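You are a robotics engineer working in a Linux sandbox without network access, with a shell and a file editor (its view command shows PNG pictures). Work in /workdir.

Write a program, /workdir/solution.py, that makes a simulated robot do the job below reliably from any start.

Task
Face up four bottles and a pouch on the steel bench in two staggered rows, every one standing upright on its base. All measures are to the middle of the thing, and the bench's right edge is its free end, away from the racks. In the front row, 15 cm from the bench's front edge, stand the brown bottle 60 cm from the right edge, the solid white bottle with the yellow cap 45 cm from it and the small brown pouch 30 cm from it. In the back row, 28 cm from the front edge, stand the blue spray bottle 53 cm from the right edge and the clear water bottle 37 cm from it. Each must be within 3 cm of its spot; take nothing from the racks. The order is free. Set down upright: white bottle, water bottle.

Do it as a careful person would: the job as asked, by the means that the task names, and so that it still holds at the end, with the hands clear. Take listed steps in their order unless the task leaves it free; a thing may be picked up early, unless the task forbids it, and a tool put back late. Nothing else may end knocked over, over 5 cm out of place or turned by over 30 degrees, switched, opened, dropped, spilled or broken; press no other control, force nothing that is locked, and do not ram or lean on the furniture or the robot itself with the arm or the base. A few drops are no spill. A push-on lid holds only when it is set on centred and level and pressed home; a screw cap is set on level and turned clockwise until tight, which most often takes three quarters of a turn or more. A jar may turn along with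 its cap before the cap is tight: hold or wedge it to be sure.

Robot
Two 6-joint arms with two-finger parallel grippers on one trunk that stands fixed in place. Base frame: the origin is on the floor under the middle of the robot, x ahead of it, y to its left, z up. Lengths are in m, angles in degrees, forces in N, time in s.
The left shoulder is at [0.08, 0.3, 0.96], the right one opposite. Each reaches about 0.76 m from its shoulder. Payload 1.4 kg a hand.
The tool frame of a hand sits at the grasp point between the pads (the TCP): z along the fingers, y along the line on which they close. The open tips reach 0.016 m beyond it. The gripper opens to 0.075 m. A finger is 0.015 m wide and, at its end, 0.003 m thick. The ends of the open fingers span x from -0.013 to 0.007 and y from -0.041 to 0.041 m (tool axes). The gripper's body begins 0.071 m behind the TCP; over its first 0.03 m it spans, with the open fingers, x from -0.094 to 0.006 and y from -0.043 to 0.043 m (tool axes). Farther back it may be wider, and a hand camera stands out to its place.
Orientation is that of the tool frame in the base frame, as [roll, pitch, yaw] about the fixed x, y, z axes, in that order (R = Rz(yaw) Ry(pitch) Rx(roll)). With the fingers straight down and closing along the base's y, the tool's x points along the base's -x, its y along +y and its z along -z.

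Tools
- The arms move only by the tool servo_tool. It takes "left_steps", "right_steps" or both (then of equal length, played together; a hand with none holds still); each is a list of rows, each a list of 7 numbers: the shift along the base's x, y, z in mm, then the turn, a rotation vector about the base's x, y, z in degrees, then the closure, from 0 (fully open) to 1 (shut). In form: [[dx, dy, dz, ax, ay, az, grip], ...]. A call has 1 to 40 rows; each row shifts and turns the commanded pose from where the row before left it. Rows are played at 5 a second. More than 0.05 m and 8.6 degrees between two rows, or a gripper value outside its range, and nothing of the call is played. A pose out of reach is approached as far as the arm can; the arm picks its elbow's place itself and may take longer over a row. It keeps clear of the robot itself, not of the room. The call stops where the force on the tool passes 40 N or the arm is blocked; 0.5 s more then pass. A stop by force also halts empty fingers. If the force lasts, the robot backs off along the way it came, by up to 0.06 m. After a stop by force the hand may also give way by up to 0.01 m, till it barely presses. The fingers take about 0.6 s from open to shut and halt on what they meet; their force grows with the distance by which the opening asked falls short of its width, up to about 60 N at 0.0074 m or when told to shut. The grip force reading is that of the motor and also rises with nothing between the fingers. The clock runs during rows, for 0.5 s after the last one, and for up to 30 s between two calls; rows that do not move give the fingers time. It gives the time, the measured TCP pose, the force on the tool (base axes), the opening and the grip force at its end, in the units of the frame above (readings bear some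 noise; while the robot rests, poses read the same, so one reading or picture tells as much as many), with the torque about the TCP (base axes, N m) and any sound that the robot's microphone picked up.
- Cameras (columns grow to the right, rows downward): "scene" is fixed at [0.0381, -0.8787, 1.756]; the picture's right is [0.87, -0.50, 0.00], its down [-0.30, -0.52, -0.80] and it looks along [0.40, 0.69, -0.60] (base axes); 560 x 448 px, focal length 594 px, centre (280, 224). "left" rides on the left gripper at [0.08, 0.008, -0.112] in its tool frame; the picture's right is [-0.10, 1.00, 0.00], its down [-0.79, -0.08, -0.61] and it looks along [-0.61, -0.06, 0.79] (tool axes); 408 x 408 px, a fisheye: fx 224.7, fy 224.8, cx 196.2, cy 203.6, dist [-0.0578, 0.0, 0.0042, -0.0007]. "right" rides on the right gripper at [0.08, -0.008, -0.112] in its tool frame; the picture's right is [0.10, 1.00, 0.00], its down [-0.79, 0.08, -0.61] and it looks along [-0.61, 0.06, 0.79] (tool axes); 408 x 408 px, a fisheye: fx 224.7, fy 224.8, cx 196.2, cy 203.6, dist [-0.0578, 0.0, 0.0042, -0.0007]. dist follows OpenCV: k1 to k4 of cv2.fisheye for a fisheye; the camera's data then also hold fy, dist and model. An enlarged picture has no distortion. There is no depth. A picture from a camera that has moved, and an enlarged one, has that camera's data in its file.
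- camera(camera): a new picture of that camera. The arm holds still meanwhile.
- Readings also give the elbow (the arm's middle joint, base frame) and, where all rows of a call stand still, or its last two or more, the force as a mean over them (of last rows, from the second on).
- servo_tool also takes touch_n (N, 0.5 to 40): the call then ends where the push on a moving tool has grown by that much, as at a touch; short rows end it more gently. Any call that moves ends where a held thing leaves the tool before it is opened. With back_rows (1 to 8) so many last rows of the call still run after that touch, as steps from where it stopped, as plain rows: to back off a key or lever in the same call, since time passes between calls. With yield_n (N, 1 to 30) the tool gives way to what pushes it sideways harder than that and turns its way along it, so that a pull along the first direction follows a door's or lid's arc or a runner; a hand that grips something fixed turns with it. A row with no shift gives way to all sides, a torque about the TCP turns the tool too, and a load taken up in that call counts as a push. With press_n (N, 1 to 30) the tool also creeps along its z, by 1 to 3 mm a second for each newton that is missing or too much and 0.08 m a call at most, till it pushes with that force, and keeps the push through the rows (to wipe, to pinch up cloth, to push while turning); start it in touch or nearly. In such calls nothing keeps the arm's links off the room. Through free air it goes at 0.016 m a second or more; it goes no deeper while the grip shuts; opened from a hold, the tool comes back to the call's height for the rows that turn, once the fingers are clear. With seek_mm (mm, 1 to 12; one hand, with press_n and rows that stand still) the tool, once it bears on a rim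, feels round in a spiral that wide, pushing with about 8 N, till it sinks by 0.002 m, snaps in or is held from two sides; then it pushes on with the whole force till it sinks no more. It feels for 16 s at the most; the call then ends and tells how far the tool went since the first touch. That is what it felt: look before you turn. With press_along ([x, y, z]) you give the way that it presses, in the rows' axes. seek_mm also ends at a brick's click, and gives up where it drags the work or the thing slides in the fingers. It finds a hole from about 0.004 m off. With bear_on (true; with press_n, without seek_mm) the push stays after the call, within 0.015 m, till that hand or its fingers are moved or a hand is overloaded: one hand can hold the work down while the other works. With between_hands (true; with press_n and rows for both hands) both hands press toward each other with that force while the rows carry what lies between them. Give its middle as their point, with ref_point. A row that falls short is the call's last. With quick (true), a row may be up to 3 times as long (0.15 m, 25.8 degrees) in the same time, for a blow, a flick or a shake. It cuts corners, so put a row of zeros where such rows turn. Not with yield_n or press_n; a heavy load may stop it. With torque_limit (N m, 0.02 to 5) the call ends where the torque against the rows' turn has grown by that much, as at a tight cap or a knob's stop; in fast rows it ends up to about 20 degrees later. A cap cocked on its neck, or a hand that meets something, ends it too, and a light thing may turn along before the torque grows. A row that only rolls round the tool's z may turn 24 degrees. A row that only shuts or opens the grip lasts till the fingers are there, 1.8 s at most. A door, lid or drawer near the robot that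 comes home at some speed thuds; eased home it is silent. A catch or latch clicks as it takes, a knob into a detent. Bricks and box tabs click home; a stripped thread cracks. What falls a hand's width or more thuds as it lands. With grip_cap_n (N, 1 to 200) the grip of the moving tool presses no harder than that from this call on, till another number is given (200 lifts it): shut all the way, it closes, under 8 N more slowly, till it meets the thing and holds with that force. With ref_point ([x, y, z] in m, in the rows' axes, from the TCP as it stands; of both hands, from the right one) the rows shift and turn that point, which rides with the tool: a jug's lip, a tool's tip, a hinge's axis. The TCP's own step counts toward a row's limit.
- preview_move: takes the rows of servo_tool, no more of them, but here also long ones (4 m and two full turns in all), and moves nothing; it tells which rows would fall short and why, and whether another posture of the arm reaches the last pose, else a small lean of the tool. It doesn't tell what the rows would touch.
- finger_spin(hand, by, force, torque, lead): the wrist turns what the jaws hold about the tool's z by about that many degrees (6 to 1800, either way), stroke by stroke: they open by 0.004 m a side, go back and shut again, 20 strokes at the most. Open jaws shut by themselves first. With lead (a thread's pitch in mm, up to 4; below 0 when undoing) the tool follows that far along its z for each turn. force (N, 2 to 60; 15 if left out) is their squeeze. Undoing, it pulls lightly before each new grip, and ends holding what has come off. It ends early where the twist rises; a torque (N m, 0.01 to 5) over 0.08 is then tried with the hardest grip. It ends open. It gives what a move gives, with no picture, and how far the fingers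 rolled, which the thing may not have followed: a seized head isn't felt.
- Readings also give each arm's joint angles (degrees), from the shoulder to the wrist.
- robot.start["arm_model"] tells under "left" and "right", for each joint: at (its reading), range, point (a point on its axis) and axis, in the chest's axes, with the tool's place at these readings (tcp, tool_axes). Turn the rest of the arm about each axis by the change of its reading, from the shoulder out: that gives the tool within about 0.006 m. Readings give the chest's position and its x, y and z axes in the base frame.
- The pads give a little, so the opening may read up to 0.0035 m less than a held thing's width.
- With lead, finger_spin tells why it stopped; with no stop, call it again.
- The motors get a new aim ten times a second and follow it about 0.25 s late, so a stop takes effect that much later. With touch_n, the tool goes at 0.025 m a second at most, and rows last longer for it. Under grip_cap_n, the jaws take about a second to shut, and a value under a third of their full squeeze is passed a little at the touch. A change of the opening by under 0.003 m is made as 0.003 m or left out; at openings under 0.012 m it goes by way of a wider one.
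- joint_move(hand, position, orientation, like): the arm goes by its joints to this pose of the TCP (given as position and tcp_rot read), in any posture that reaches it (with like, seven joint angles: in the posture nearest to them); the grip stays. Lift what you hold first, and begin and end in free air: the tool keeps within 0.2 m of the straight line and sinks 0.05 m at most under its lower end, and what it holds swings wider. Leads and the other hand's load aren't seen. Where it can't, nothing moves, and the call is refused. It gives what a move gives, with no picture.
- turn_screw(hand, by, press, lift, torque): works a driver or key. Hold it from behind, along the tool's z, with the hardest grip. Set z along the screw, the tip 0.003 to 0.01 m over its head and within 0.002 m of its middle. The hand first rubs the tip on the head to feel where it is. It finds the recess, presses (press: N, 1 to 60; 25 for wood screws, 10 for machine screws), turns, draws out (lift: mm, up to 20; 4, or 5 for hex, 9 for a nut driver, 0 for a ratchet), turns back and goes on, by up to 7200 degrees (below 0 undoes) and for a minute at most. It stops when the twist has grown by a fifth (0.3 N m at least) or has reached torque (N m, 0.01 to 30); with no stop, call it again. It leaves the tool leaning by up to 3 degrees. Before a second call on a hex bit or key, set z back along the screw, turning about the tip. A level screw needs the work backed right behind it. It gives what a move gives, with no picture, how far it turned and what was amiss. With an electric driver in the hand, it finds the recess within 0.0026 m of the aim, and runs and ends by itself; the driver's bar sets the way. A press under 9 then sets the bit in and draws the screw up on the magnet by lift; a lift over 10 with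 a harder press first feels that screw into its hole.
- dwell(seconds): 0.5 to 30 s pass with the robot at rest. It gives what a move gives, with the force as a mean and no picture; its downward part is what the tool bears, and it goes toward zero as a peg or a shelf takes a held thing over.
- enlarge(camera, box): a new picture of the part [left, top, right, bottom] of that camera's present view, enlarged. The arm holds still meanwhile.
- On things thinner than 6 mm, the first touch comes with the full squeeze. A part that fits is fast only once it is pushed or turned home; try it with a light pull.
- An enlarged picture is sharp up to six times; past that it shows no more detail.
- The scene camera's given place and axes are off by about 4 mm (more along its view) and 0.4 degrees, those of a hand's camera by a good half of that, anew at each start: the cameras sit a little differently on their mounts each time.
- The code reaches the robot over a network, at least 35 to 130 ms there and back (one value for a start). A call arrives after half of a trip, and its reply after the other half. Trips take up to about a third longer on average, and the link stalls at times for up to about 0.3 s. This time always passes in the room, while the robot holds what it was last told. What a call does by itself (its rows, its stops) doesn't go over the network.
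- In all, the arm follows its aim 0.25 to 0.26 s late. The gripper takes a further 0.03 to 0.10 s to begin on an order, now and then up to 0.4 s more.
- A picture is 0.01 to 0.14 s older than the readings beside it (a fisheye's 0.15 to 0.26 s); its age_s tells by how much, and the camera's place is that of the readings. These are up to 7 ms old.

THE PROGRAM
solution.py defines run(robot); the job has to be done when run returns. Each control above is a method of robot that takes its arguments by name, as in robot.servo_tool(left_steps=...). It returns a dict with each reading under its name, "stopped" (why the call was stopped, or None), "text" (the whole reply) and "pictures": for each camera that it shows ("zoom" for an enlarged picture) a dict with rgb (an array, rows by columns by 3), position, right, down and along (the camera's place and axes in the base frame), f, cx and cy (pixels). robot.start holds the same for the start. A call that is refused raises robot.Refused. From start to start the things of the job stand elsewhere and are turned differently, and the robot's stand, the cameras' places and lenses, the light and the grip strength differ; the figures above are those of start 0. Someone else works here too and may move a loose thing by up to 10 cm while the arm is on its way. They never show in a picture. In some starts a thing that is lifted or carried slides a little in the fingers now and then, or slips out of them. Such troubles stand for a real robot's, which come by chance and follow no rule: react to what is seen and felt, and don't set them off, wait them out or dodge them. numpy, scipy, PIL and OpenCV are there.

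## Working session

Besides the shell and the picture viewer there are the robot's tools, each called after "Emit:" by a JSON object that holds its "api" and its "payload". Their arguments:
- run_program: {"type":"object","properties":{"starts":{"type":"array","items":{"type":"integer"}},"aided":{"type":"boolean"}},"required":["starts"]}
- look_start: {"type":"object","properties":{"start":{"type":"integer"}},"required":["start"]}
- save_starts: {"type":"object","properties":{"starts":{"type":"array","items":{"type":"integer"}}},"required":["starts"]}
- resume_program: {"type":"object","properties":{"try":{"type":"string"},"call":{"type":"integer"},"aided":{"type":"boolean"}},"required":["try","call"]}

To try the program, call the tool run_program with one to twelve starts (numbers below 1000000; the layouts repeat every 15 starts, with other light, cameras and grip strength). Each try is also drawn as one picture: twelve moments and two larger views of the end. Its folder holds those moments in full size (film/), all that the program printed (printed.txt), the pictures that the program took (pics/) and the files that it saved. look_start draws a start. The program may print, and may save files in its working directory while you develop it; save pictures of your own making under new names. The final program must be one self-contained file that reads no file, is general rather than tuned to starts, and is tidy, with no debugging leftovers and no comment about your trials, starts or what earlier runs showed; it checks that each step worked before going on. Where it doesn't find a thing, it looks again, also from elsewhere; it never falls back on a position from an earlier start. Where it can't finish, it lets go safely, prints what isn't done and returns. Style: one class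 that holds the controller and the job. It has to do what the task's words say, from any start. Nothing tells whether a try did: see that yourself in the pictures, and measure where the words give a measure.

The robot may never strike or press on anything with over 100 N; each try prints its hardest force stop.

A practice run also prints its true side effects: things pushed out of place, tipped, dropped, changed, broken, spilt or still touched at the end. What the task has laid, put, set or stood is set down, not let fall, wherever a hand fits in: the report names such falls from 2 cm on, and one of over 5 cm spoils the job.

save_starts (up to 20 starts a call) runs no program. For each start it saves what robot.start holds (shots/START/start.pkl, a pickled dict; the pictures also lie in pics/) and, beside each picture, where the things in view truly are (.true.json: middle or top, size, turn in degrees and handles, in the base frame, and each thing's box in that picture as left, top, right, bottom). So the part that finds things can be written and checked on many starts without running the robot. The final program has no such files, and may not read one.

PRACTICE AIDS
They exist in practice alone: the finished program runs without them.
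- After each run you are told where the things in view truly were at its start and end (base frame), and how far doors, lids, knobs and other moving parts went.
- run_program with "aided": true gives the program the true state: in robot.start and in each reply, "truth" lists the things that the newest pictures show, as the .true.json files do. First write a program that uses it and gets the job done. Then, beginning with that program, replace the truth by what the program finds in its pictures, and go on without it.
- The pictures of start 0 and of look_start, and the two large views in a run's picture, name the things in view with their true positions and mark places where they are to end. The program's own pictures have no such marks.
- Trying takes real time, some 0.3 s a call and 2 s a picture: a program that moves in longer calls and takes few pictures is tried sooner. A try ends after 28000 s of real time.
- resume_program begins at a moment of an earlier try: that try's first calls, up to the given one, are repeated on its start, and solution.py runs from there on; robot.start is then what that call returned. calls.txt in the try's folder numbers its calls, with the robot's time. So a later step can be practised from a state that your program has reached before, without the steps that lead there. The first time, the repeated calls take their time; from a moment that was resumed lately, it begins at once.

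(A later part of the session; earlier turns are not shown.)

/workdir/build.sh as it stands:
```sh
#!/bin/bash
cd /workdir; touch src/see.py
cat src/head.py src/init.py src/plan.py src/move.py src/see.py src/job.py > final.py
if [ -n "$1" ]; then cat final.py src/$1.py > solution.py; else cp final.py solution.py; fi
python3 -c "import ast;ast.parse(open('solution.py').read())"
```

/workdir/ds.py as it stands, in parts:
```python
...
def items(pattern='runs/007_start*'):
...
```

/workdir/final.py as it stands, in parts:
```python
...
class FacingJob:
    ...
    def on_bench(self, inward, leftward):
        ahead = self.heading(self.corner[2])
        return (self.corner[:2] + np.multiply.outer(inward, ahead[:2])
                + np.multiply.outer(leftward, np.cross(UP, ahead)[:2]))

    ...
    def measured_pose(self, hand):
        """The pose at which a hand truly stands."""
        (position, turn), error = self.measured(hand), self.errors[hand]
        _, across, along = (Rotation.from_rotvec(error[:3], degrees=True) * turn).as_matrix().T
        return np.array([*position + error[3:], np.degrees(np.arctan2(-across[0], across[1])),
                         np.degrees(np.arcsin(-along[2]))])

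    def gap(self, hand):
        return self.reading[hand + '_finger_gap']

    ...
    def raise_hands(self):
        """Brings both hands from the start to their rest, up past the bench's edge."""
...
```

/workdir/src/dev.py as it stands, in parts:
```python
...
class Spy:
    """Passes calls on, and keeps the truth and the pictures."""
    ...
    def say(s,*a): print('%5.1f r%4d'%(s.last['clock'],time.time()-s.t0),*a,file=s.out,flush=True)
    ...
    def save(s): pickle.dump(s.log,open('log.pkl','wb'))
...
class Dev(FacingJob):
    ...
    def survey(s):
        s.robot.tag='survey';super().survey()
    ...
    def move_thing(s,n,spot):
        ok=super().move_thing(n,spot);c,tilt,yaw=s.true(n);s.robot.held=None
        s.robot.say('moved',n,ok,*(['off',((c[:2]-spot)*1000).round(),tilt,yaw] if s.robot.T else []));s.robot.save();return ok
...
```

Emit:
{"api": "run_program", "payload": {"starts": [4,20,22,28], "aided": true}}

```text
start 4: the program ran to its end; ended at 258 s after 116 calls; force stops 0; side effects: none; picture: runs/014_start4/film.png
truly, at the start (base frame, m): pine disinfectant bottle middle [0.705, 0.02, 0.992], turned -90.0 degrees; bench front strip top [0.49, 0.215, 0.9], turned -90.0 degrees; fabric whitener bottle middle [0.705, -0.12, 0.998], turned -90.0 degrees; glass cleaner spray bottle middle [0.678, 0.19, 1.02], turned 0.0 degrees; stock bench top [0.879, 0.215, 0.9], turned -90.0 degrees; water bottle middle [0.68, -0.293, 1.006], turned -96.0 degrees; small wool wash pouch middle [0.551, -0.282, 1.007], turned 0.0 degrees; right cupboard door middle [0.397, -0.231, 0.499], turned to 0.0 degrees (shut 0.0, open 100.0); top bench drawer middle [0.54, 0.607, 0.744], slid to 0.0 (shut 0.0, open 0.4); spray trigger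 middle [0.645, 0.19, 1.1], turned to -0.0 degrees (shut 0.0, open 20.0); left cupboard door middle [0.397, 0.161, 0.499], turned to 0.0 degrees (shut 0.0, open 100.0); lid middle [0.68, -0.293, 1.11], turned -96.0 degrees
truly, at the end (base frame, m): pine disinfectant bottle middle [0.503, 0.118, 0.992], turned -89.0 degrees; bench front strip top [0.49, 0.215, 0.9], turned -90.0 degrees; fabric whitener bottle middle [0.506, -0.039, 0.998], turned -90.0 degrees; glass cleaner spray bottle middle [0.631, 0.039, 1.02], turned -1.0 degrees; stock bench top [0.879, 0.215, 0.9], turned -90.0 degrees; water bottle middle [0.644, -0.113, 1.006], turned -82.0 degrees; small wool wash pouch middle [0.517, -0.181, 1.007]; cream cap middle [0.503, 0.118, 1.079], turned -89.0 degrees; yellow cap middle [0.506, -0.039, 1.089], turned -90.0 degrees; spray trigger middle [0.597, 0.04, 1.1], turned to -0.0 degrees (shut 0.0, open 20.0); lid middle [0.644, -0.113, 1.11], turned -82.0 degrees
truly, parts that move: right cupboard door turns from 0 (shut) to 100 (open) degrees: 0 at the start, 0 to 0 on the way, 0 at the end; top bench drawer slides from 0 (shut) to 400 (open) mm: 0 at the start, 0 to 0 on the way, 0 at the end; spray trigger turns from 0 (shut) to 20 (open) degrees: -0 at the start, -0 to -0 on the way, -0 at the end; left cupboard door turns from 0 (shut) to 100 (open) degrees: 0 at the start, 0 to 0 on the way, 0 at the end; printer power switch turns from 8 (shut) to -8 (open) degrees: 8 at the start, 8 to 8 on the way, 8 at the end; green print key slides from 0 (shut) to 4 (open) mm: -0 at the start, -0 to -0 on the way, -0 at the end; kitchen scale tare button slides from 0 (shut) to 2 (open) mm: -0 at the start, -0 to -0 on the way, -0 at the end; printer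 lid turns from 0 (shut) to 100 (open) degrees: -0 at the start, -0 to -0 on the way, -0 at the end
{'brown bottle': np.float64(0.011), 'white bottle': np.float64(0.003), 'pouch': np.float64(0.005), 'spray bottle': np.float64(0.004), 'water bottle': np.float64(0.004)}
true misses {'brown': [-7.0, -7.0], 'white': [-4.0, -14.0], 'pouch': [7.0, -6.0], 'spray': [-9.0, -16.0], 'water': [4.0, -8.0]}

start 20: the program ran to its end; ended at 823 s after 383 calls; force stops 0; side effects: spray tipped; spray was dropped, not set down; glass cleaner spray bottle was let fall 11 cm into its place; picture: runs/014_start20/film.png
truly, at the start (base frame, m): pine disinfectant bottle middle [0.655, 0.032, 0.992], turned -90.0 degrees; bench front strip top [0.44, 0.215, 0.9], turned -90.0 degrees; fabric whitener bottle middle [0.655, -0.108, 0.998], turned -90.0 degrees; glass cleaner spray bottle middle [0.626, 0.165, 1.02], turned 0.0 degrees; stock bench top [0.828, 0.215, 0.9], turned -90.0 degrees; water bottle middle [0.645, -0.28, 1.006], turned 55.0 degrees; small wool wash pouch middle [0.497, -0.264, 1.007], turned 0.0 degrees; spray trigger middle [0.593, 0.165, 1.1], turned to -0.0 degrees (shut 0.0, open 20.0); cream cap middle [0.655, 0.032, 1.079], turned -90.0 degrees
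truly, at the end (base frame, m): pine disinfectant bottle middle [0.457, 0.121, 0.992], turned -90.0 degrees; bench front strip top [0.44, 0.215, 0.9], turned -90.0 degrees; fabric whitener bottle middle [0.46, -0.029, 0.998], turned -89.0 degrees; glass cleaner spray bottle middle [0.672, 0.217, 0.923], turned -28.0 degrees; stock bench top [0.828, 0.215, 0.9], turned -90.0 degrees; water bottle middle [0.595, -0.11, 1.006], turned 70.0 degrees; small wool wash pouch middle [0.469, -0.171, 1.007]; cream cap middle [0.457, 0.121, 1.079], turned -90.0 degrees; yellow cap middle [0.46, -0.029, 1.089], turned -89.0 degrees; lid middle [0.595, -0.11, 1.11], turned 70.0 degrees
truly, parts that move: spray trigger turns from 0 (shut) to 20 (open) degrees: -0 at the start, -0 to -0 on the way, -0 at the end; printer power switch turns from 8 (shut) to -8 (open) degrees: 8 at the start, 8 to 8 on the way, 8 at the end; green print key slides from 0 (shut) to 4 (open) mm: -0 at the start, -0 to -0 on the way, -0 at the end; printer lid turns from 0 (shut) to 100 (open) degrees: -0 at the start, -0 to -0 on the way, -0 at the end; kitchen scale tare button slides from 0 (shut) to 2 (open) mm: -0 at the start, -0 to -0 on the way, -0 at the end; price checker switch turns from 8 (shut) to -8 (open) degrees: -8 at the start, -8 to -8 on the way, -8 at the end
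{'brown bottle': np.float64(0.004), 'white bottle': np.float64(0.001), 'pouch': np.float64(0.009), 'spray bottle': np.float64(0.037), 'water bottle': np.float64(0.005)}
true misses {'brown': [-3.0, -4.0], 'white': [0.0, -4.0], 'pouch': [9.0, 4.0], 'spray': [82.0, 162.0], 'water': [5.0, -5.0]}

start 22: the program ran to its end; ended at 293 s after 130 calls; force stops 0; side effects: none; picture: runs/014_start22/film.png
truly, at the start (base frame, m): pine disinfectant bottle middle [0.655, 0.052, 0.992], turned -90.0 degrees; bench front strip top [0.44, 0.265, 0.9], turned -90.0 degrees; fabric whitener bottle middle [0.655, -0.088, 0.998], turned -90.0 degrees; glass cleaner spray bottle middle [0.605, 0.252, 1.02], turned 0.0 degrees; stock bench top [0.828, 0.265, 0.9], turned -90.0 degrees; water bottle middle [0.634, -0.227, 1.006], turned 34.0 degrees; small wool wash pouch middle [0.456, -0.245, 1.007], turned 0.0 degrees; spray trigger middle [0.572, 0.252, 1.1], turned to -0.0 degrees (shut 0.0, open 20.0); cream cap middle [0.655, 0.052, 1.079], turned -90.0 degrees
truly, at the end (base frame, m): pine disinfectant bottle middle [0.454, 0.159, 0.992], turned -90.0 degrees; bench front strip top [0.44, 0.265, 0.9], turned -90.0 degrees; fabric whitener bottle middle [0.451, 0.018, 0.998], turned -89.0 degrees; glass cleaner spray bottle middle [0.591, 0.1, 1.02], turned -51.0 degrees; stock bench top [0.828, 0.265, 0.9], turned -90.0 degrees; water bottle middle [0.589, -0.055, 1.006], turned 35.0 degrees; small wool wash pouch middle [0.473, -0.132, 1.006]; cream cap middle [0.454, 0.159, 1.079], turned -90.0 degrees; yellow cap middle [0.451, 0.018, 1.089], turned -89.0 degrees; spray trigger middle [0.569, 0.126, 1.1], turned to -0.0 degrees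 (shut 0.0, open 20.0); lid middle [0.589, -0.055, 1.11], turned 35.0 degrees
truly, parts that move: spray trigger turns from 0 (shut) to 20 (open) degrees: -0 at the start, -0 to -0 on the way, -0 at the end; printer power switch turns from 8 (shut) to -8 (open) degrees: 8 at the start, 8 to 8 on the way, 8 at the end; green print key slides from 0 (shut) to 4 (open) mm: -0 at the start, -0 to -0 on the way, -0 at the end; kitchen scale tare button slides from 0 (shut) to 2 (open) mm: -0 at the start, -0 to -0 on the way, -0 at the end; printer lid turns from 0 (shut) to 100 (open) degrees: -0 at the start, -0 to -0 on the way, -0 at the end; price checker switch turns from 8 (shut) to -8 (open) degrees: -8 at the start, -8 to -8 on the way, -8 at the end
{'brown bottle': np.float64(0.003), 'white bottle': np.float64(0.009), 'pouch': np.float64(0.014), 'spray bottle': np.float64(0.007), 'water bottle': np.float64(0.007)}
true misses {'brown': [-6.0, -16.0], 'white': [-9.0, -7.0], 'pouch': [13.0, -7.0], 'spray': [1.0, -5.0], 'water': [-1.0, -0.0]}

start 28: the program ran to its end; ended at 383 s after 172 calls; force stops 0; side effects: none; picture: runs/014_start28/film.png
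truly, at the start (base frame, m): pine disinfectant bottle middle [0.705, 0.106, 0.992], turned -90.0 degrees; bench front strip top [0.49, 0.315, 0.9], turned -90.0 degrees; fabric whitener bottle middle [0.705, -0.034, 0.998], turned -90.0 degrees; glass cleaner spray bottle middle [0.665, 0.266, 1.02], turned 0.0 degrees; stock bench top [0.879, 0.315, 0.9], turned -90.0 degrees; water bottle middle [0.662, -0.191, 1.006], turned -28.0 degrees; small wool wash pouch middle [0.507, -0.203, 1.007], turned 0.0 degrees; spray trigger middle [0.632, 0.266, 1.1], turned to -0.0 degrees (shut 0.0, open 20.0); left cupboard door middle [0.397, 0.261, 0.499], turned to 0.0 degrees (shut 0.0, open 100.0); right cupboard door middle [0.397, -0.131, 0.499], turned to 0.0 degrees (shut 0.0, open 100.0); lid middle [0.662, -0.191, 1.11], turned -29.0 degrees
truly, at the end (base frame, m): pine disinfectant bottle middle [0.502, 0.213, 0.992], turned -74.0 degrees; bench front strip top [0.49, 0.315, 0.9], turned -90.0 degrees; fabric whitener bottle middle [0.514, 0.059, 0.998], turned -90.0 degrees; glass cleaner spray bottle middle [0.639, 0.138, 1.02], turned 2.0 degrees; stock bench top [0.879, 0.315, 0.9], turned -90.0 degrees; water bottle middle [0.641, -0.018, 1.006], turned 1.0 degrees; small wool wash pouch middle [0.505, -0.074, 1.007]; cream cap middle [0.502, 0.213, 1.079], turned -74.0 degrees; yellow cap middle [0.514, 0.059, 1.089], turned -90.0 degrees; spray trigger middle [0.605, 0.137, 1.1], turned to -0.0 degrees (shut 0.0, open 20.0)
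truly, parts that move: spray trigger turns from 0 (shut) to 20 (open) degrees: -0 at the start, -0 to -0 on the way, -0 at the end; left cupboard door turns from 0 (shut) to 100 (open) degrees: 0 at the start, 0 to 0 on the way, 0 at the end; right cupboard door turns from 0 (shut) to 100 (open) degrees: 0 at the start, 0 to 0 on the way, 0 at the end; kitchen scale tare button slides from 0 (shut) to 2 (open) mm: -0 at the start, -0 to -0 on the way, -0 at the end; printer power switch turns from 8 (shut) to -8 (open) degrees: 8 at the start, 8 to 8 on the way, 8 at the end; printer lid turns from 0 (shut) to 100 (open) degrees: -0 at the start, -0 to -0 on the way, -0 at the end
{'brown bottle': np.float64(0.002), 'white bottle': np.float64(0.013), 'pouch': np.float64(0.003), 'spray bottle': np.float64(0.013), 'water bottle': np.float64(0.007)}
true misses {'brown': [-8.0, -12.0], 'white': [4.0, -16.0], 'pouch': [-5.0, 1.0], 'spray': [-1.0, -17.0], 'water': [1.0, -13.0]}
```

```bash
cd /workdir && head -42 runs/014_start20/log.txt | cut -c1-230; echo; grep -v ' see ' runs/014_start28/log.txt | cut -c1-200
```

```text
  3.5 r  14   see bro 2.0(-6,7) whi 1.8(-6,8) pou 1.4(-8,8,-3) spr 1.5(-7,7,-1) wat 1.4(-5,7) l[-3,-6,1,-8,6,9] r[1,1,1,-5,7,10] 
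  3.5 r  15 corner [ 0.307 -0.474  0.294] [ 0.31  -0.475  0.   ] [1.18 0.94 1.32 0.42]
  3.5 r  33 plan [('white', [0.15, 0.45]), ('brown', [0.15, 0.6]), ('pouch', [0.12, 0.1]), ('water', [0.28, 0.37]), ('pouch', [0.15, 0.3]), ('spray', [0.28, 0.53])]
 23.1 r  52   see bro 1.1(-7,7) whi 1.3(-5,7) pou 0.6(-11,3,1) spr 1.2(-9,6,-4) wat 0.8(-5,7) r[0,1,2,-9,6,-5] 
 32.7 r  58 grasp white bottle right [ 0.65  -0.101  1.088 20.    16.   ] True gap 0.0283 err [0. 1. 1.] pushed [ 0. -1.  1.] 0
 39.5 r  68 carry [ 0.454 -0.023  1.088 20.    16.   ] True gap 0.0283 err [2. 3. 1.] thing [ 7. -6.  1.] 1
 45.9 r  72 moved white bottle True off [ 6. -6.] 0 -89.0
 45.9 r  83   see bro 1.9(-7,7) whi 2.5(-6,5) pou 1.3(-9,4,-3) spr 1.3(-7,7,2) wat 1.3(-6,6) l[-3,-5,2,-15,3,13] r[1,0,1,-8,3,-1] 
 56.9 r  96   see bro 1.7(-6,7) whi 0.9(-6,5) pou 0.7(-10,3,-2) spr 0.8(-6,7,1) wat 0.8(-6,6) l[-4,-3,2,-18,2,14] 
 66.0 r 101 grasp brown bottle left [  0.649   0.039   1.077 -10.     16.   ] True gap 0.0287 err [1. 0. 2.] pushed [0. 0. 1.] 0
 72.6 r 109 carry [  0.454   0.127   1.077 -10.     16.   ] True gap 0.0287 err [-2. -0.  1.] thing [ 4. -6.  1.] 1
 78.0 r 113 moved brown bottle True off [ 3. -6.] 0 -90.0
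 78.0 r 125   see bro 2.3(-8,6) whi 2.5(-6,4) pou 1.3(-9,4,-3) spr 1.3(-7,6,2) wat 1.3(-6,6) l[-3,-5,2,-13,4,14] r[1,0,1,-6,3,-2] 
 87.5 r 136   see bro 0.4(-9,4) whi 0.8(-7,4) pou 0.9(-9,3,-2) spr 0.8(-8,6,0) wat 0.9(-6,6) r[1,1,2,-7,2,-2] 
 95.7 r 143 grasp pouch right [ 0.488 -0.261  1.095 -3.304 24.   ] True gap 0.0016 err [ 0.  0. -0.] pushed [-5.  1.  0.] None
101.0 r 153 carry [ 0.426 -0.374  1.095 -3.304 24.   ] True gap 0.0015 err [ 0. -1. -5.] thing [ 9. -3. -1.] None
106.6 r 161 moved pouch True off [ 9. -4.] None -4
106.6 r 170   see bro 2.3(-8,5) whi 2.5(-6,4) pou 1.1(-5,3,4) spr 1.3(-8,6,2) wat 1.4(-6,6) l[-3,-5,2,-13,2,14] r[1,-1,2,-5,2,-4] 
116.6 r 183   see bro 0.6(-8,5) whi 0.4(-6,5) pou 0.6(-6,2,4) spr 0.5(-8,6,-2) wat 1.3(-6,6) r[1,1,2,-5,7,-4] 
125.8 r 190 grasp water bottle right [ 0.639 -0.274  1.105  0.    16.   ] True gap 0.0301 err [ 0.  0. -1.] pushed [0. 0. 1.] 0
131.8 r 199 carry [ 0.585 -0.103  1.105 15.    16.   ] True gap 0.0301 err [4. 1. 0.] thing [10. -7.  1.] 0
138.8 r 205 moved water bottle True off [10. -7.] 0 70.0
138.8 r 214   see bro 2.3(-8,6) whi 2.5(-6,4) pou 1.1(-5,3,4) spr 1.3(-8,6,1) wat 1.4(-6,5) l[-3,-6,1,-12,5,12] r[1,-1,1,-7,4,-4] 
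148.1 r 225   see bro 0.9(-7,5) whi 1.2(-6,5) pou 0.8(-5,4,10) spr 0.8(-8,5,2) wat 1.1(-6,5) r[1,0,0,-12,5,-1] 
157.4 r 235 grasp pouch right [ 0.43  -0.374  1.095 -0.241 24.   ] True gap 0.0016 err [ 2. -0.  1.] pushed [ 0. -1.  0.] None
163.8 r 247 carry [ 0.455 -0.173  1.095 -0.241 24.   ] True gap 0.0016 err [1. 1. 2.] thing [20. -6.  0.] None
169.8 r 255 moved pouch True off [30. -6.] None -3
169.8 r 264   see bro 2.3(-8,6) whi 2.5(-6,3) pou 1.4(-11,-4,7) spr 1.4(-8,5,2) wat 0.9(-8,4) l[-4,-6,1,-11,8,10] r[1,-1,2,-8,-1,-2] 
169.8 r 265 plan [('pouch', [0.15, 0.3]), ('spray', [0.28, 0.53])]
179.2 r 279   see bro 0.9(-9,6) whi 1.2(-6,3) pou 0.9(-7,3,7) spr 0.7(-8,6,2) wat 1.0(-7,4) r[1,1,1,-9,1,-5] 
188.4 r 287 grasp pouch right [ 0.478 -0.176  1.095  4.088 24.   ] True gap 0.0016 err [2. 1. 0.] pushed [-1.  1.  0.] None
192.6 r 295 carry [ 0.455 -0.173  1.095  4.088 24.   ] True gap 0.0016 err [ 2.  2. -2.] thing [11.  0. -1.] None
199.0 r 304 moved pouch True off [14.  2.] None 3
199.0 r 312   see bro 2.3(-8,6) whi 2.4(-7,3) pou 1.6(-7,-1,5) spr 1.4(-8,6,3) wat 0.8(-7,4) l[-4,-6,1,-12,7,11] r[1,0,2,-7,0,-2] 
207.3 r 322   see bro 1.1(-7,5) whi 0.8(-7,5) pou 0.7(-8,-2,5) spr 1.1(-9,5,2) wat 0.8(-7,5) l[-5,-2,2,-16,5,13] 
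215.7 r 328 grasp spray bottle left [ 0.617  0.17   1.123 -6.976 24.   ] True gap 0.0229 err [0. 0. 4.] pushed [ 1. -2.  1.] 1
220.0 r 333 left hand out of reach, approached as far as the arm can: row 18 (row 18: the arm is stretched; short by 0.008 m and 3.0 degrees)
220.0 r 333 carry [  0.584   0.057   1.123 -51.976  24.   ] False gap 0.0229 err [ 4. 28. 19.] thing [15. 25. 47.] 2
226.7 r 340 moved spray bottle False off [ 88. 160.] 93 -28.0
226.7 r 348   see bro 2.4(-7,6) whi 2.4(-6,3) pou 1.6(-7,-1,5) spr 0.0(-55,-47,30) wat 0.8(-7,5) l[-4,-5,1,-13,7,14] r[1,0,1,-8,1,1] UNSEEN {'spray bottle'}
237.5 r 364   see bro 2.5(-8,6) whi 2.4(-6,4) pou 1.5(-6,3,4) spr 0.0(-55,-47,30) wat 1.1(-7,5) l[-3,-5,2,-13,4,11] r[1,1,1,-2,6,4] UNSEEN {'spray bottle'}
247.4 r 379   see bro 2.3(-8,6) whi 2.6(-7,4) pou 1.8(-7,1,6) spr -0.0(-55,-47,30) wat 1.0(-6,5) l[-6,-4,1,-18,-3,9] r[0,2,1,-9,4,0] UNSEEN {'spray bottle'}

  3.9 r  20 corner [ 0.352 -0.385  0.162] [ 0.36  -0.375  0.   ] [1.47 1.04 0.51 0.31]
  3.9 r  35 plan [('spray', [0.12, 0.48]), ('brown', [0.15, 0.6]), ('spray', [0.28, 0.53]), ('white', [0.15, 0.45]), ('pouch', [0.12, 0.1]), ('water', [0.28, 0.37]), ('pouch', [0.15, 0.3])]
 31.7 r  60 grasp spray bottle left [ 0.66   0.264  1.123 -1.585 16.   ] True gap 0.0227 err [1. 2. 1.] pushed [ 1. -2.  1.] 1
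 34.5 r  63 STOPPED stopped in row 9 (left hand): the held thing left the tool; the commanded pose is now the measured one
 34.5 r  63 carry [ 0.471  0.095  1.123 -1.585 16.   ] False gap 0.0 err [179. 159.  84.] thing [188. 169.   1.] 0
 40.7 r  67 moved spray bottle False off [188. 168.] 0 -1.0
 40.7 r  85 plan [('spray', [0.12, 0.48]), ('brown', [0.15, 0.6]), ('spray', [0.28, 0.53]), ('white', [0.15, 0.45]), ('pouch', [0.12, 0.1]), ('water', [0.28, 0.37]), ('pouch', [0.15, 0.3])]
 67.5 r 104 grasp spray bottle left [ 0.653  0.262  1.123 -3.867 16.   ] True gap 0.0227 err [-0.  2.  1.] pushed [ 0. -2.  1.] 1
 74.8 r 111 carry [ 0.471  0.095  1.123 -3.867 16.   ] True gap 0.0227 err [ 2. -3.  6.] thing [ 7. -7.  1.] 0
 80.7 r 117 moved spray bottle True off [ 8. -7.] 0 -3.0
100.0 r 151 grasp brown bottle left [  0.7     0.104   1.077 -30.      8.   ] True gap 0.0281 err [ 0.  1. -2.] pushed [-1. -2.  1.] 1
103.4 r 156 STOPPED stopped in row 14 (left hand): the held thing left the tool; the commanded pose is now the measured one
103.4 r 156 carry [  0.5     0.215   1.077 -30.      8.   ] False gap 0.0 err [112. -64.  93.] thing [144. -85.   1.] 0
109.5 r 191 moved brown bottle False off [144. -86.] 0 -90.0
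109.5 r 206 plan [('brown', [0.15, 0.6]), ('spray', [0.28, 0.53]), ('white', [0.15, 0.45]), ('pouch', [0.12, 0.1]), ('water', [0.28, 0.37]), ('pouch', [0.15, 0.3])]
131.4 r 330 grasp brown bottle left [  0.639   0.129   1.077 -40.     24.   ] True gap 0.0284 err [ 1.  1. -2.] pushed [0. 0. 1.] 0
133.4 r 344 STOPPED stopped in row 6 (left hand): the held thing left the tool; the commanded pose is now the measured one
133.4 r 344 carry [  0.5     0.215   1.077 -40.     24.   ] False gap 0.0 err [145. -83.  74.] thing [141. -84.   0.] 0
139.7 r 376 moved brown bottle False off [141. -84.] 0 -89.0
139.7 r 388 plan [('brown', [0.15, 0.6]), ('spray', [0.28, 0.53]), ('white', [0.15, 0.45]), ('pouch', [0.12, 0.1]), ('water', [0.28, 0.37]), ('pouch', [0.15, 0.3])]
159.8 r 499 grasp brown bottle left [  0.636   0.131   1.077 -40.     16.   ] True gap 0.0284 err [ 0.  1. -0.] pushed [-1.  0.  1.] 0
165.7 r 515 carry [  0.5     0.215   1.077 -25.     16.   ] True gap 0.0284 err [ 1. -0. -2.] thing [ 3. -3.  1.] 1
171.2 r 520 moved brown bottle True off [ 2. -2.] 0 -74.0
189.3 r 549 grasp spray bottle left [ 0.476  0.089  1.123 -3.644 16.   ] True gap 0.0227 err [ 2. -1.  3.] pushed [ 0. -2.  1.] 1
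195.3 r 555 carry [ 0.631  0.145  1.123 11.356 16.   ] True gap 0.0227 err [ 1. -6.  3.] thing [  1. -12.   1.] 1
202.0 r 560 moved spray bottle True off [  0. -11.] 0 10.0
222.5 r 597 grasp white bottle right [ 0.698 -0.035  1.088 20.     8.   ] True gap 0.0284 err [-1.  1. -5.] pushed [0. 0. 0.] 0
229.4 r 608 carry [ 0.501  0.065  1.088 20.     8.   ] True gap 0.0284 err [ 0.  4. -6.] thing [12. -3.  1.] 2
236.1 r 613 moved white bottle True off [13. -6.] 0 -90.0
253.8 r 649 grasp pouch right [ 0.496 -0.205  1.095 -3.522 24.   ] True gap 0.0018 err [2. 1. 2.] pushed [-4. -1.  0.] None
258.5 r 659 carry [ 0.472 -0.285  1.095 -3.522 24.   ] True gap 0.0014 err [3. 1. 6.] thing [19.  4. -1.] None
264.2 r 667 moved pouch True off [28.  7.] None -6
264.2 r 678 plan [('water', [0.28, 0.37]), ('pouch', [0.15, 0.3])]
283.4 r 700 grasp water bottle right [  0.655  -0.191   1.105 -10.     16.   ] True gap 0.0302 err [ 1. -0. -2.] pushed [0. 0. 1.] 0
289.5 r 710 carry [ 0.631 -0.015  1.105 20.    16.   ] True gap 0.0302 err [3. 2. 1.] thing [10. -2.  1.] 0
296.2 r 715 moved water bottle True off [10. -3.] 0 1.0
296.2 r 727 plan [('pouch', [0.15, 0.3])]
314.1 r 750 grasp pouch right [ 0.498 -0.281  1.095 -0.356 32.   ] True gap 0.0018 err [ 2. -1. -1.] pushed [0. 1. 0.] None
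320.6 r 766 carry [ 0.501 -0.085  1.095 -0.356 32.   ] True gap 0.0014 err [2. 2. 3.] thing [20. -0.  0.] None
326.8 r 776 moved pouch True off [39.  6.] None -9
326.8 r 786 plan [('pouch', [0.15, 0.3])]
344.3 r 807 grasp pouch right [ 0.535 -0.079  1.095 -7.737 32.   ] True gap 0.0018 err [ 0. -1. -1.] pushed [-1.  0.  0.] None
348.7 r 816 carry [ 0.501 -0.085  1.095 -7.737 32.   ] True gap 0.0014 err [0. 4. 1.] thing [4. 7. 0.] None
355.4 r 826 moved pouch True off [ 4. 11.] None -11
355.4 r 833 plan [('spray', [0.28, 0.53])]
371.8 r 849 grasp spray bottle left [ 0.624  0.133  1.123  0.489 24.   ] True gap 0.0227 err [0. 2. 0.] pushed [ 2. -4.  1.] 1
376.0 r 854 carry [ 0.631  0.145  1.123  0.489 24.   ] True gap 0.0227 err [-0. -4.  0.] thing [  8. -10.   1.] 1
382.8 r 860 moved spray bottle True off [ 8. -7.] 0 2.0
382.8 r 867 plan []
```

View /workdir/runs/014_start20/film.png

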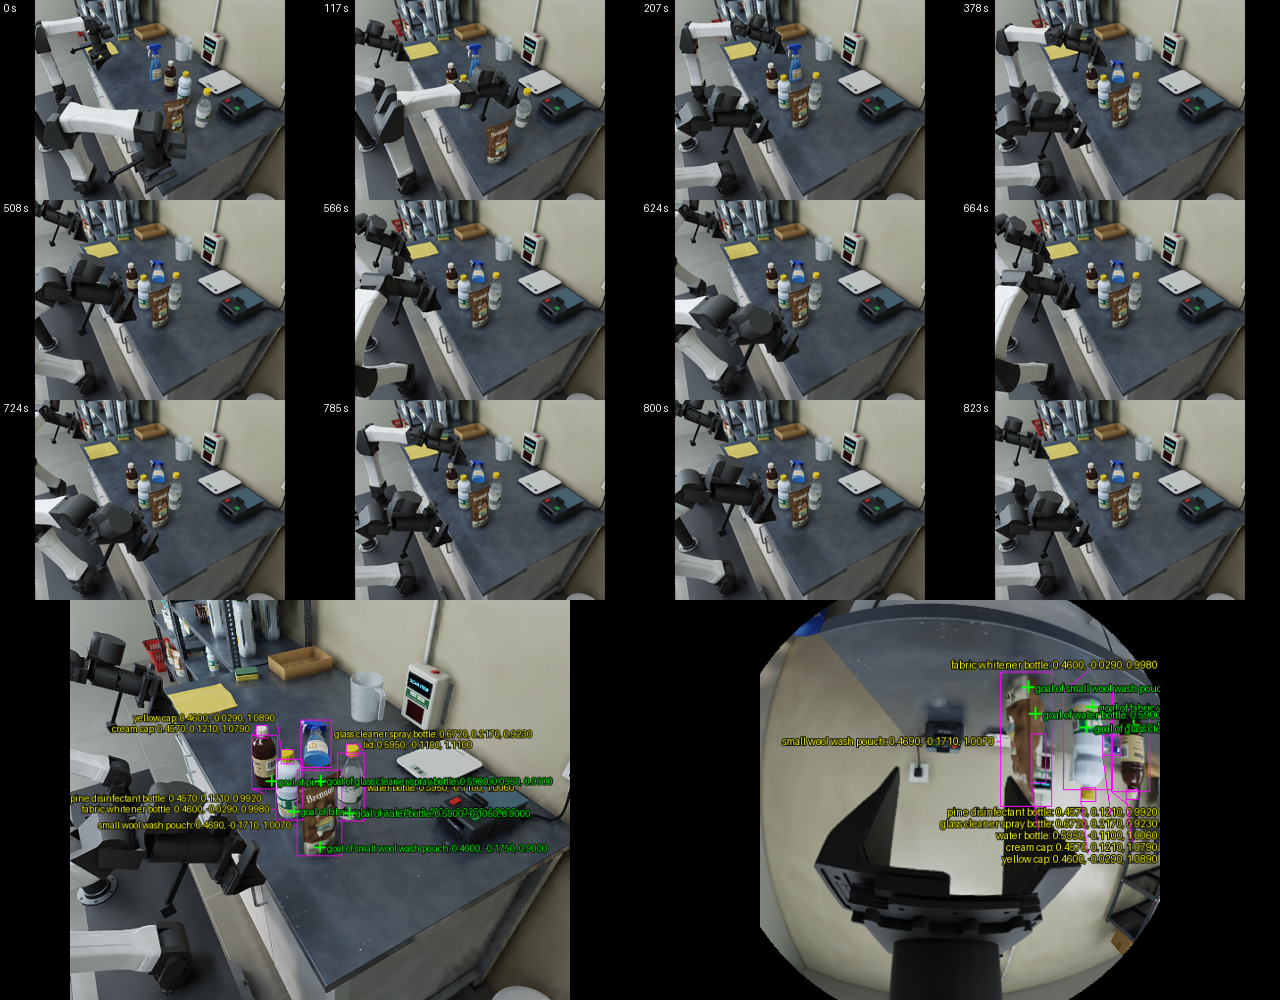

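```bash
cd /workdir && cat src/dev.py > src/exp1.py && cat >> src/exp1.py <<'E'
class Exp(Dev):
    def rep(s,tag,h,p):
        t=s.robot.T['pouch'];c=np.array(t['corners']) if 'corners' in t else None;m=s.measured_pose(h)
        if c is None: return s.robot.say('   ',tag,'no corners',((m-p)*[1e3,1e3,1e3,1,1]).round(1))
        top=(c[0]+c[2])/2;low=(c[1]+c[3])/2;d=top-low
        s.robot.say('   ',tag,'err',((m-p)*[1e3,1e3,1e3,1,1]).round(1),'top-tcp',((top-m[:3])*1e3).round(),'lean',np.degrees(d[:2]/d[2]).round(1),'seam',round(np.degrees((c[0,2]-c[2,2])/.113),1),'low z',round((low[2]-.946)*1e3),'gap',s.gap(h),'F',s.reading[h+'_force'])
    def play(s,paths,loads=None):
        if loads is None: return super().play(paths)
        (h,p),=paths.items();n=len(p);s.rep('shut',h,p[0])
        for tag,a,b in(('lift',0,6),('carried',6,n-8),('down',n-8,n-4),('unloaded',n-4,n)):
            ok=super().play({h:p[a:b]},loads[a:b]);s.rep(tag,h,p[b-1])
            if not ok: return False
        return True
    def run(s):
        s.raise_hands();s.survey()
        for v,u in((.12,.1),(.14,.3),(.12,.1)):
            s.move_thing('pouch',s.on_bench(v,u));s.survey()
def run(robot):
    spy=Spy(robot);job=Exp(spy)
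    try: job.run()
    finally: spy.save()
E
./build.sh exp1
```

```text
(no output)
```

Emit:
{"api": "run_program", "payload": {"starts": [28,20], "aided": true}}

```text
start 28: the program ran to its end; ended at 96 s after 54 calls; force stops 0; side effects: none; picture: runs/015_start28/film.png
truly, at the start (base frame, m): pine disinfectant bottle middle [0.705, 0.106, 0.992], turned -90.0 degrees; bench front strip top [0.49, 0.315, 0.9], turned -90.0 degrees; fabric whitener bottle middle [0.705, -0.034, 0.998], turned -90.0 degrees; glass cleaner spray bottle middle [0.665, 0.266, 1.02], turned 0.0 degrees; stock bench top [0.879, 0.315, 0.9], turned -90.0 degrees; water bottle middle [0.662, -0.191, 1.006], turned -28.0 degrees; small wool wash pouch middle [0.507, -0.203, 1.007], turned 0.0 degrees; spray trigger middle [0.632, 0.266, 1.1], turned to -0.0 degrees (shut 0.0, open 20.0); left cupboard door middle [0.397, 0.261, 0.499], turned to 0.0 degrees (shut 0.0, open 100.0); right cupboard door middle [0.397, -0.131, 0.499], turned to 0.0 degrees (shut 0.0, open 100.0); lid middle [0.662, -0.191, 1.11], turned -29.0 degrees
truly, at the end (base frame, m): pine disinfectant bottle middle [0.705, 0.106, 0.992], turned -90.0 degrees; bench front strip top [0.49, 0.315, 0.9], turned -90.0 degrees; fabric whitener bottle middle [0.705, -0.034, 0.998], turned -90.0 degrees; glass cleaner spray bottle middle [0.665, 0.266, 1.02], turned 0.0 degrees; stock bench top [0.879, 0.315, 0.9], turned -90.0 degrees; water bottle middle [0.662, -0.191, 1.006], turned -28.0 degrees; small wool wash pouch middle [0.482, -0.27, 1.007]; spray trigger middle [0.632, 0.266, 1.1], turned to -0.0 degrees (shut 0.0, open 20.0); lid middle [0.662, -0.191, 1.11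], turned -29.0 degrees
truly, parts that move: spray trigger turns from 0 (shut) to 20 (open) degrees: -0 at the start, -0 to -0 on the way, -0 at the end; left cupboard door turns from 0 (shut) to 100 (open) degrees: 0 at the start, 0 to 0 on the way, 0 at the end; right cupboard door turns from 0 (shut) to 100 (open) degrees: 0 at the start, 0 to 0 on the way, 0 at the end; printer power switch turns from 8 (shut) to -8 (open) degrees: 8 at the start, 8 to 8 on the way, 8 at the end; kitchen scale tare button slides from 0 (shut) to 2 (open) mm: -0 at the start, -0 to -0 on the way, -0 at the end; printer lid turns from 0 (shut) to 100 (open) degrees: -0 at the start, -0 to -0 on the way, -0 at the end

start 20: the program ran to its end; ended at 83 s after 52 calls; force stops 0; side effects: none; picture: runs/015_start20/film.png
truly, at the start (base frame, m): pine disinfectant bottle middle [0.655, 0.032, 0.992], turned -90.0 degrees; bench front strip top [0.44, 0.215, 0.9], turned -90.0 degrees; fabric whitener bottle middle [0.655, -0.108, 0.998], turned -90.0 degrees; glass cleaner spray bottle middle [0.626, 0.165, 1.02], turned 0.0 degrees; stock bench top [0.828, 0.215, 0.9], turned -90.0 degrees; water bottle middle [0.645, -0.28, 1.006], turned 55.0 degrees; small wool wash pouch middle [0.497, -0.264, 1.007], turned 0.0 degrees; spray trigger middle [0.593, 0.165, 1.1], turned to -0.0 degrees (shut 0.0, open 20.0); cream cap middle [0.655, 0.032, 1.079], turned -90.0 degrees
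truly, at the end (base frame, m): pine disinfectant bottle middle [0.655, 0.032, 0.992], turned -90.0 degrees; bench front strip top [0.44, 0.215, 0.9], turned -90.0 degrees; fabric whitener bottle middle [0.655, -0.108, 0.998], turned -90.0 degrees; glass cleaner spray bottle middle [0.626, 0.165, 1.02], turned 0.0 degrees; stock bench top [0.828, 0.215, 0.9], turned -90.0 degrees; water bottle middle [0.645, -0.28, 1.006], turned 55.0 degrees; small wool wash pouch middle [0.457, -0.16, 1.007]; spray trigger middle [0.593, 0.165, 1.1], turned to -0.0 degrees (shut 0.0, open 20.0); lid middle [0.645, -0.28, 1.11], turned 55.0 degrees; yellow cap middle [0.655, -0.108, 1.089], turned -90.0 degrees
truly, parts that move: spray trigger turns from 0 (shut) to 20 (open) degrees: -0 at the start, -0 to -0 on the way, -0 at the end; printer power switch turns from 8 (shut) to -8 (open) degrees: 8 at the start, 8 to 8 on the way, 8 at the end; green print key slides from 0 (shut) to 4 (open) mm: -0 at the start, -0 to -0 on the way, -0 at the end; printer lid turns from 0 (shut) to 100 (open) degrees: -0 at the start, -0 to -0 on the way, -0 at the end
```

```bash
cd /workdir && for s in 28 20; do grep -v ' see ' runs/015_start$s/log.txt | cut -c12-200; done
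```

```text
 corner [ 0.354 -0.387  0.674] [ 0.36  -0.375  0.   ] [1.37 1.02 0.47 0.27]
 grasp pouch right [ 0.495 -0.205  1.095 -7.797 24.   ] True gap 0.004 err [1. 1. 2.] pushed [-3.  1.  0.] None
     shut err [0.8 1.2 1.9 0.2 0.3] top-tcp [11.  2. 10.] lean [1.8 0.2] seam 7.1 low z 0 gap 0.004 F [-2.1, -0.8, 0.4]
     lift err [ 4.1  3.9  2.1  0.5 -1.2] top-tcp [11. -0.  5.] lean [-0.2 -1.7] seam 9.1 low z 14 gap 0.004 F [-0.5, -0.6, -4.2]
     carried err [ 8.8  2.6  8.3 -0.3 -1.6] top-tcp [10.  3.  4.] lean [-0.7 -1.2] seam 9.1 low z 26 gap 0.004 F [5.3, 2.0, -0.5]
     down err [ 8.2  2.5 10.4 -0.1 -1.9] top-tcp [10.  3. -4.] lean [-1.2 -1.6] seam 16.2 low z -6 gap 0.004 F [3.7, 1.5, -0.8]
     unloaded err [ 3.4  2.   7.1  0.3 -1.4] top-tcp [10.  2. -1.] lean [-0.9 -4. ] seam 16.7 low z 22 gap 0.0036 F [-0.3, 0.8, 0.3]
 carry [ 0.473 -0.286  1.095 -7.797 24.   ] True gap 0.0036 err [3. 2. 4.] thing [14. 10.  0.] None
 moved pouch True off [19. 15.] None -12
 grasp pouch right [  0.488  -0.272   1.095 -11.457  40.   ] True gap 0.0018 err [ 0.  0. -0.] pushed [1. 0. 0.] None
     shut err [ 0.3  0.4 -0.4 -0.1  0.5] top-tcp [ 9.  2. 12.] lean [2.1 0.5] seam 6.1 low z 0 gap 0.0018 F [-2.3, 0.2, 0.2]
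     lift err [ 2.4  1.3  2.1  0.1 -1. ] top-tcp [ 11.   4. -93.] lean [-11.6  -3.1] seam -102.9 low z 50 gap 0.0014 F [-4.4, 0.2, -8.4]
     carried err [-0.8  3.  -0.8  1.8  0.2] top-tcp [ 21.  -6. -96.] lean [   4.4 -110.2] seam -97.9 low z 74 gap 0.0018 F [-4.2, -4.5, -11.0]
     down err [ 4.6  5.9  8.4  1.4 -0.8] top-tcp [ 21.  -7. -95.] lean [-23.6  94.4] seam -96.8 low z 71 gap 0.0018 F [5.8, 4.1, 2.5]
     unloaded err [ 1.7  0.2  4.5  0.  -0.6] top-tcp [ 23.  -4. -91.] lean [   4.4 -110.2] seam -96.3 low z 54 gap 0.0018 F [1.1, 0.9, -0.2]
 carry [  0.491  -0.085   1.095 -11.457  40.   ] True gap 0.0018 err [2. 0. 2.] thing [32. -2.  1.] None
 moved pouch True off [53.  6.] None -5
 grasp pouch right [ 0.538 -0.08   1.095 -0.373 24.   ] True gap 0.0014 err [-1. -1. -4.] pushed [-1.  0.  0.] None
     shut err [-1.  -1.  -4.   0.1  0.6] top-tcp [ 9.  2. 16.] lean [1.1 0.2] seam 8.1 low z 0 gap 0.0014 F [-0.9, -1.1, 0.4]
     lift err [ 3.3  3.5  4.6  1.  -1.3] top-tcp [ 8.  1. 11.] lean [ 0.7 -1.7] seam 8.1 low z 24 gap 0.0014 F [-4.2, -3.3, -8.5]
     carried err [ 8.   1.6  5.  -0.  -1.4] top-tcp [8. 6. 9.] lean [ 0.9 -1.1] seam 8.1 low z 30 gap 0.0014 F [4.3, 1.2, -2.5]
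 STOPPED stopped in row 4 (right hand): the arm was blocked; the commanded pose is now the measured one
     down err [ 3.7  1.3 -1.5 -0.1  0.3] top-tcp [ 8.  5. 13.] lean [ 1.1 -2.3] seam 7.6 low z -15 gap 0.0018 F [-0.4, 0.4, -1.8]
 carry [ 0.473 -0.286  1.095 -0.373 24.   ] False gap 0.0018 err [ 4.  1. -1.] thing [ 9. 12.  0.] None
 moved pouch False off [ 9. 16.] None -3
 corner [ 0.307 -0.474  0.324] [ 0.31  -0.475  0.   ] [1.18 0.95 1.33 0.42]
 grasp pouch right [ 0.488 -0.258  1.095 -3.117 24.   ] True gap 0.0016 err [ 1. -0.  1.] pushed [-5.  1.  0.] None
     shut err [ 0.8 -0.4  0.7 -0.3  0.5] top-tcp [ 6. -3. 11.] lean [1.1 0.5] seam 7.6 low z 0 gap 0.0016 F [-1.1, -0.3, 0.3]
     lift err [ 2.3 -0.1  4.6 -0.  -1.5] top-tcp [  3.  -9. -98.] lean [-17.3 -10.6] seam -102.9 low z 46 gap 0.0016 F [-3.5, -0.4, -9.4]
     carried err [ 4.4 -2.2  5.8 -0.5 -1.5] top-tcp [   4.   -8. -104.] lean [-19.1  -8.6] seam -96.3 low z 49 gap 0.0014 F [4.7, 0.7, -2.5]
     down err [ 4.3 -1.7  8.8 -0.3 -1.5] top-tcp [ 5. -5. 11.] lean [-1.4 -0.6] seam 3.5 low z -14 gap 0.0015 F [3.2, -1.5, -0.9]
     unloaded err [ 1.6  0.5  3.6 -0.2 -0.6] top-tcp [ 7. -5. 15.] lean [-1.9 -0.5] seam 5.1 low z -15 gap 0.0016 F [4.8, -2.3, 4.1]
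 carry [ 0.427 -0.373  1.095 -3.117 24.   ] True gap 0.0016 err [2. 1. 1.] thing [12. -4. -1.] None
 moved pouch True off [16. -3.] None -14
 grasp pouch right [ 0.437 -0.373  1.095 -7.762 40.   ] True gap 0.0015 err [ 2. -0.  2.] pushed [ 0. -1.  0.] None
     shut err [ 1.9 -0.4  1.6  0.1  0.3] top-tcp [ 7. -4.  9.] lean [ 1.6 -0.2] seam 7.1 low z 0 gap 0.0015 F [-3.7, 0.0, 0.2]
     lift err [-0.7 -0.7  4.8 -0.  -1.6] top-tcp [ 6. -2. 12.] lean [-0.5  0.8] seam 2.5 low z 24 gap 0.0014 F [-4.8, 0.2, -10.2]
     carried err [ 0.2  2.1  4.3  1.  -1. ] top-tcp [ 7. -3.  8.] lean [ 1.6 -1.2] seam 0.0 low z 28 gap 0.0012 F [-2.9, -3.1, -8.2]
     down err [ 5.4  4.8 12.   0.8 -2. ] top-tcp [ 6. -2.  0.] lean [2.8 0.9] seam 6.6 low z 0 gap 0.0012 F [4.0, 2.2, 0.6]
     unloaded err [ 4.2  2.7  8.2 -0.2 -1.6] top-tcp [  6.  -5. -41.] lean [ 3.5 -1. ] seam 52.7 low z 0 gap 0.0013 F [1.8, -0.3, 3.3]
 carry [ 0.446 -0.173  1.095 -7.762 40.   ] True gap 0.0013 err [4. 3. 5.] thing [ 4. -1. -1.] None
 moved pouch True off [4. 1.] None -12
 grasp pouch right [ 0.44  -0.175  1.095 -3.051 32.   ] True gap 0.0016 err [ 0.  0. -1.] pushed [0. 1. 0.] None
     shut err [ 0.5  0.  -0.9 -0.1  0.8] top-tcp [12.  6. 12.] lean [3.  1.2] seam 8.6 low z 0 gap 0.0016 F [-2.2, -1.2, -0.5]
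 STOPPED stopped in row 6 (right hand): the held thing left the tool; the commanded pose is now the measured one
     lift err [12.   7.5 28.2  0.7 -6.1] top-tcp [  7.  12. -45.] lean [1.4 2.3] seam 7.1 low z 0 gap 0.0 F [2.5, 0.9, -0.9]
 carry [ 0.427 -0.373  1.095 -3.051 32.   ] False gap 0.0 err [ 25. 206.  56.] thing [ 29. 213.   0.] None
 moved pouch False off [ 30. 213.] None 2
```

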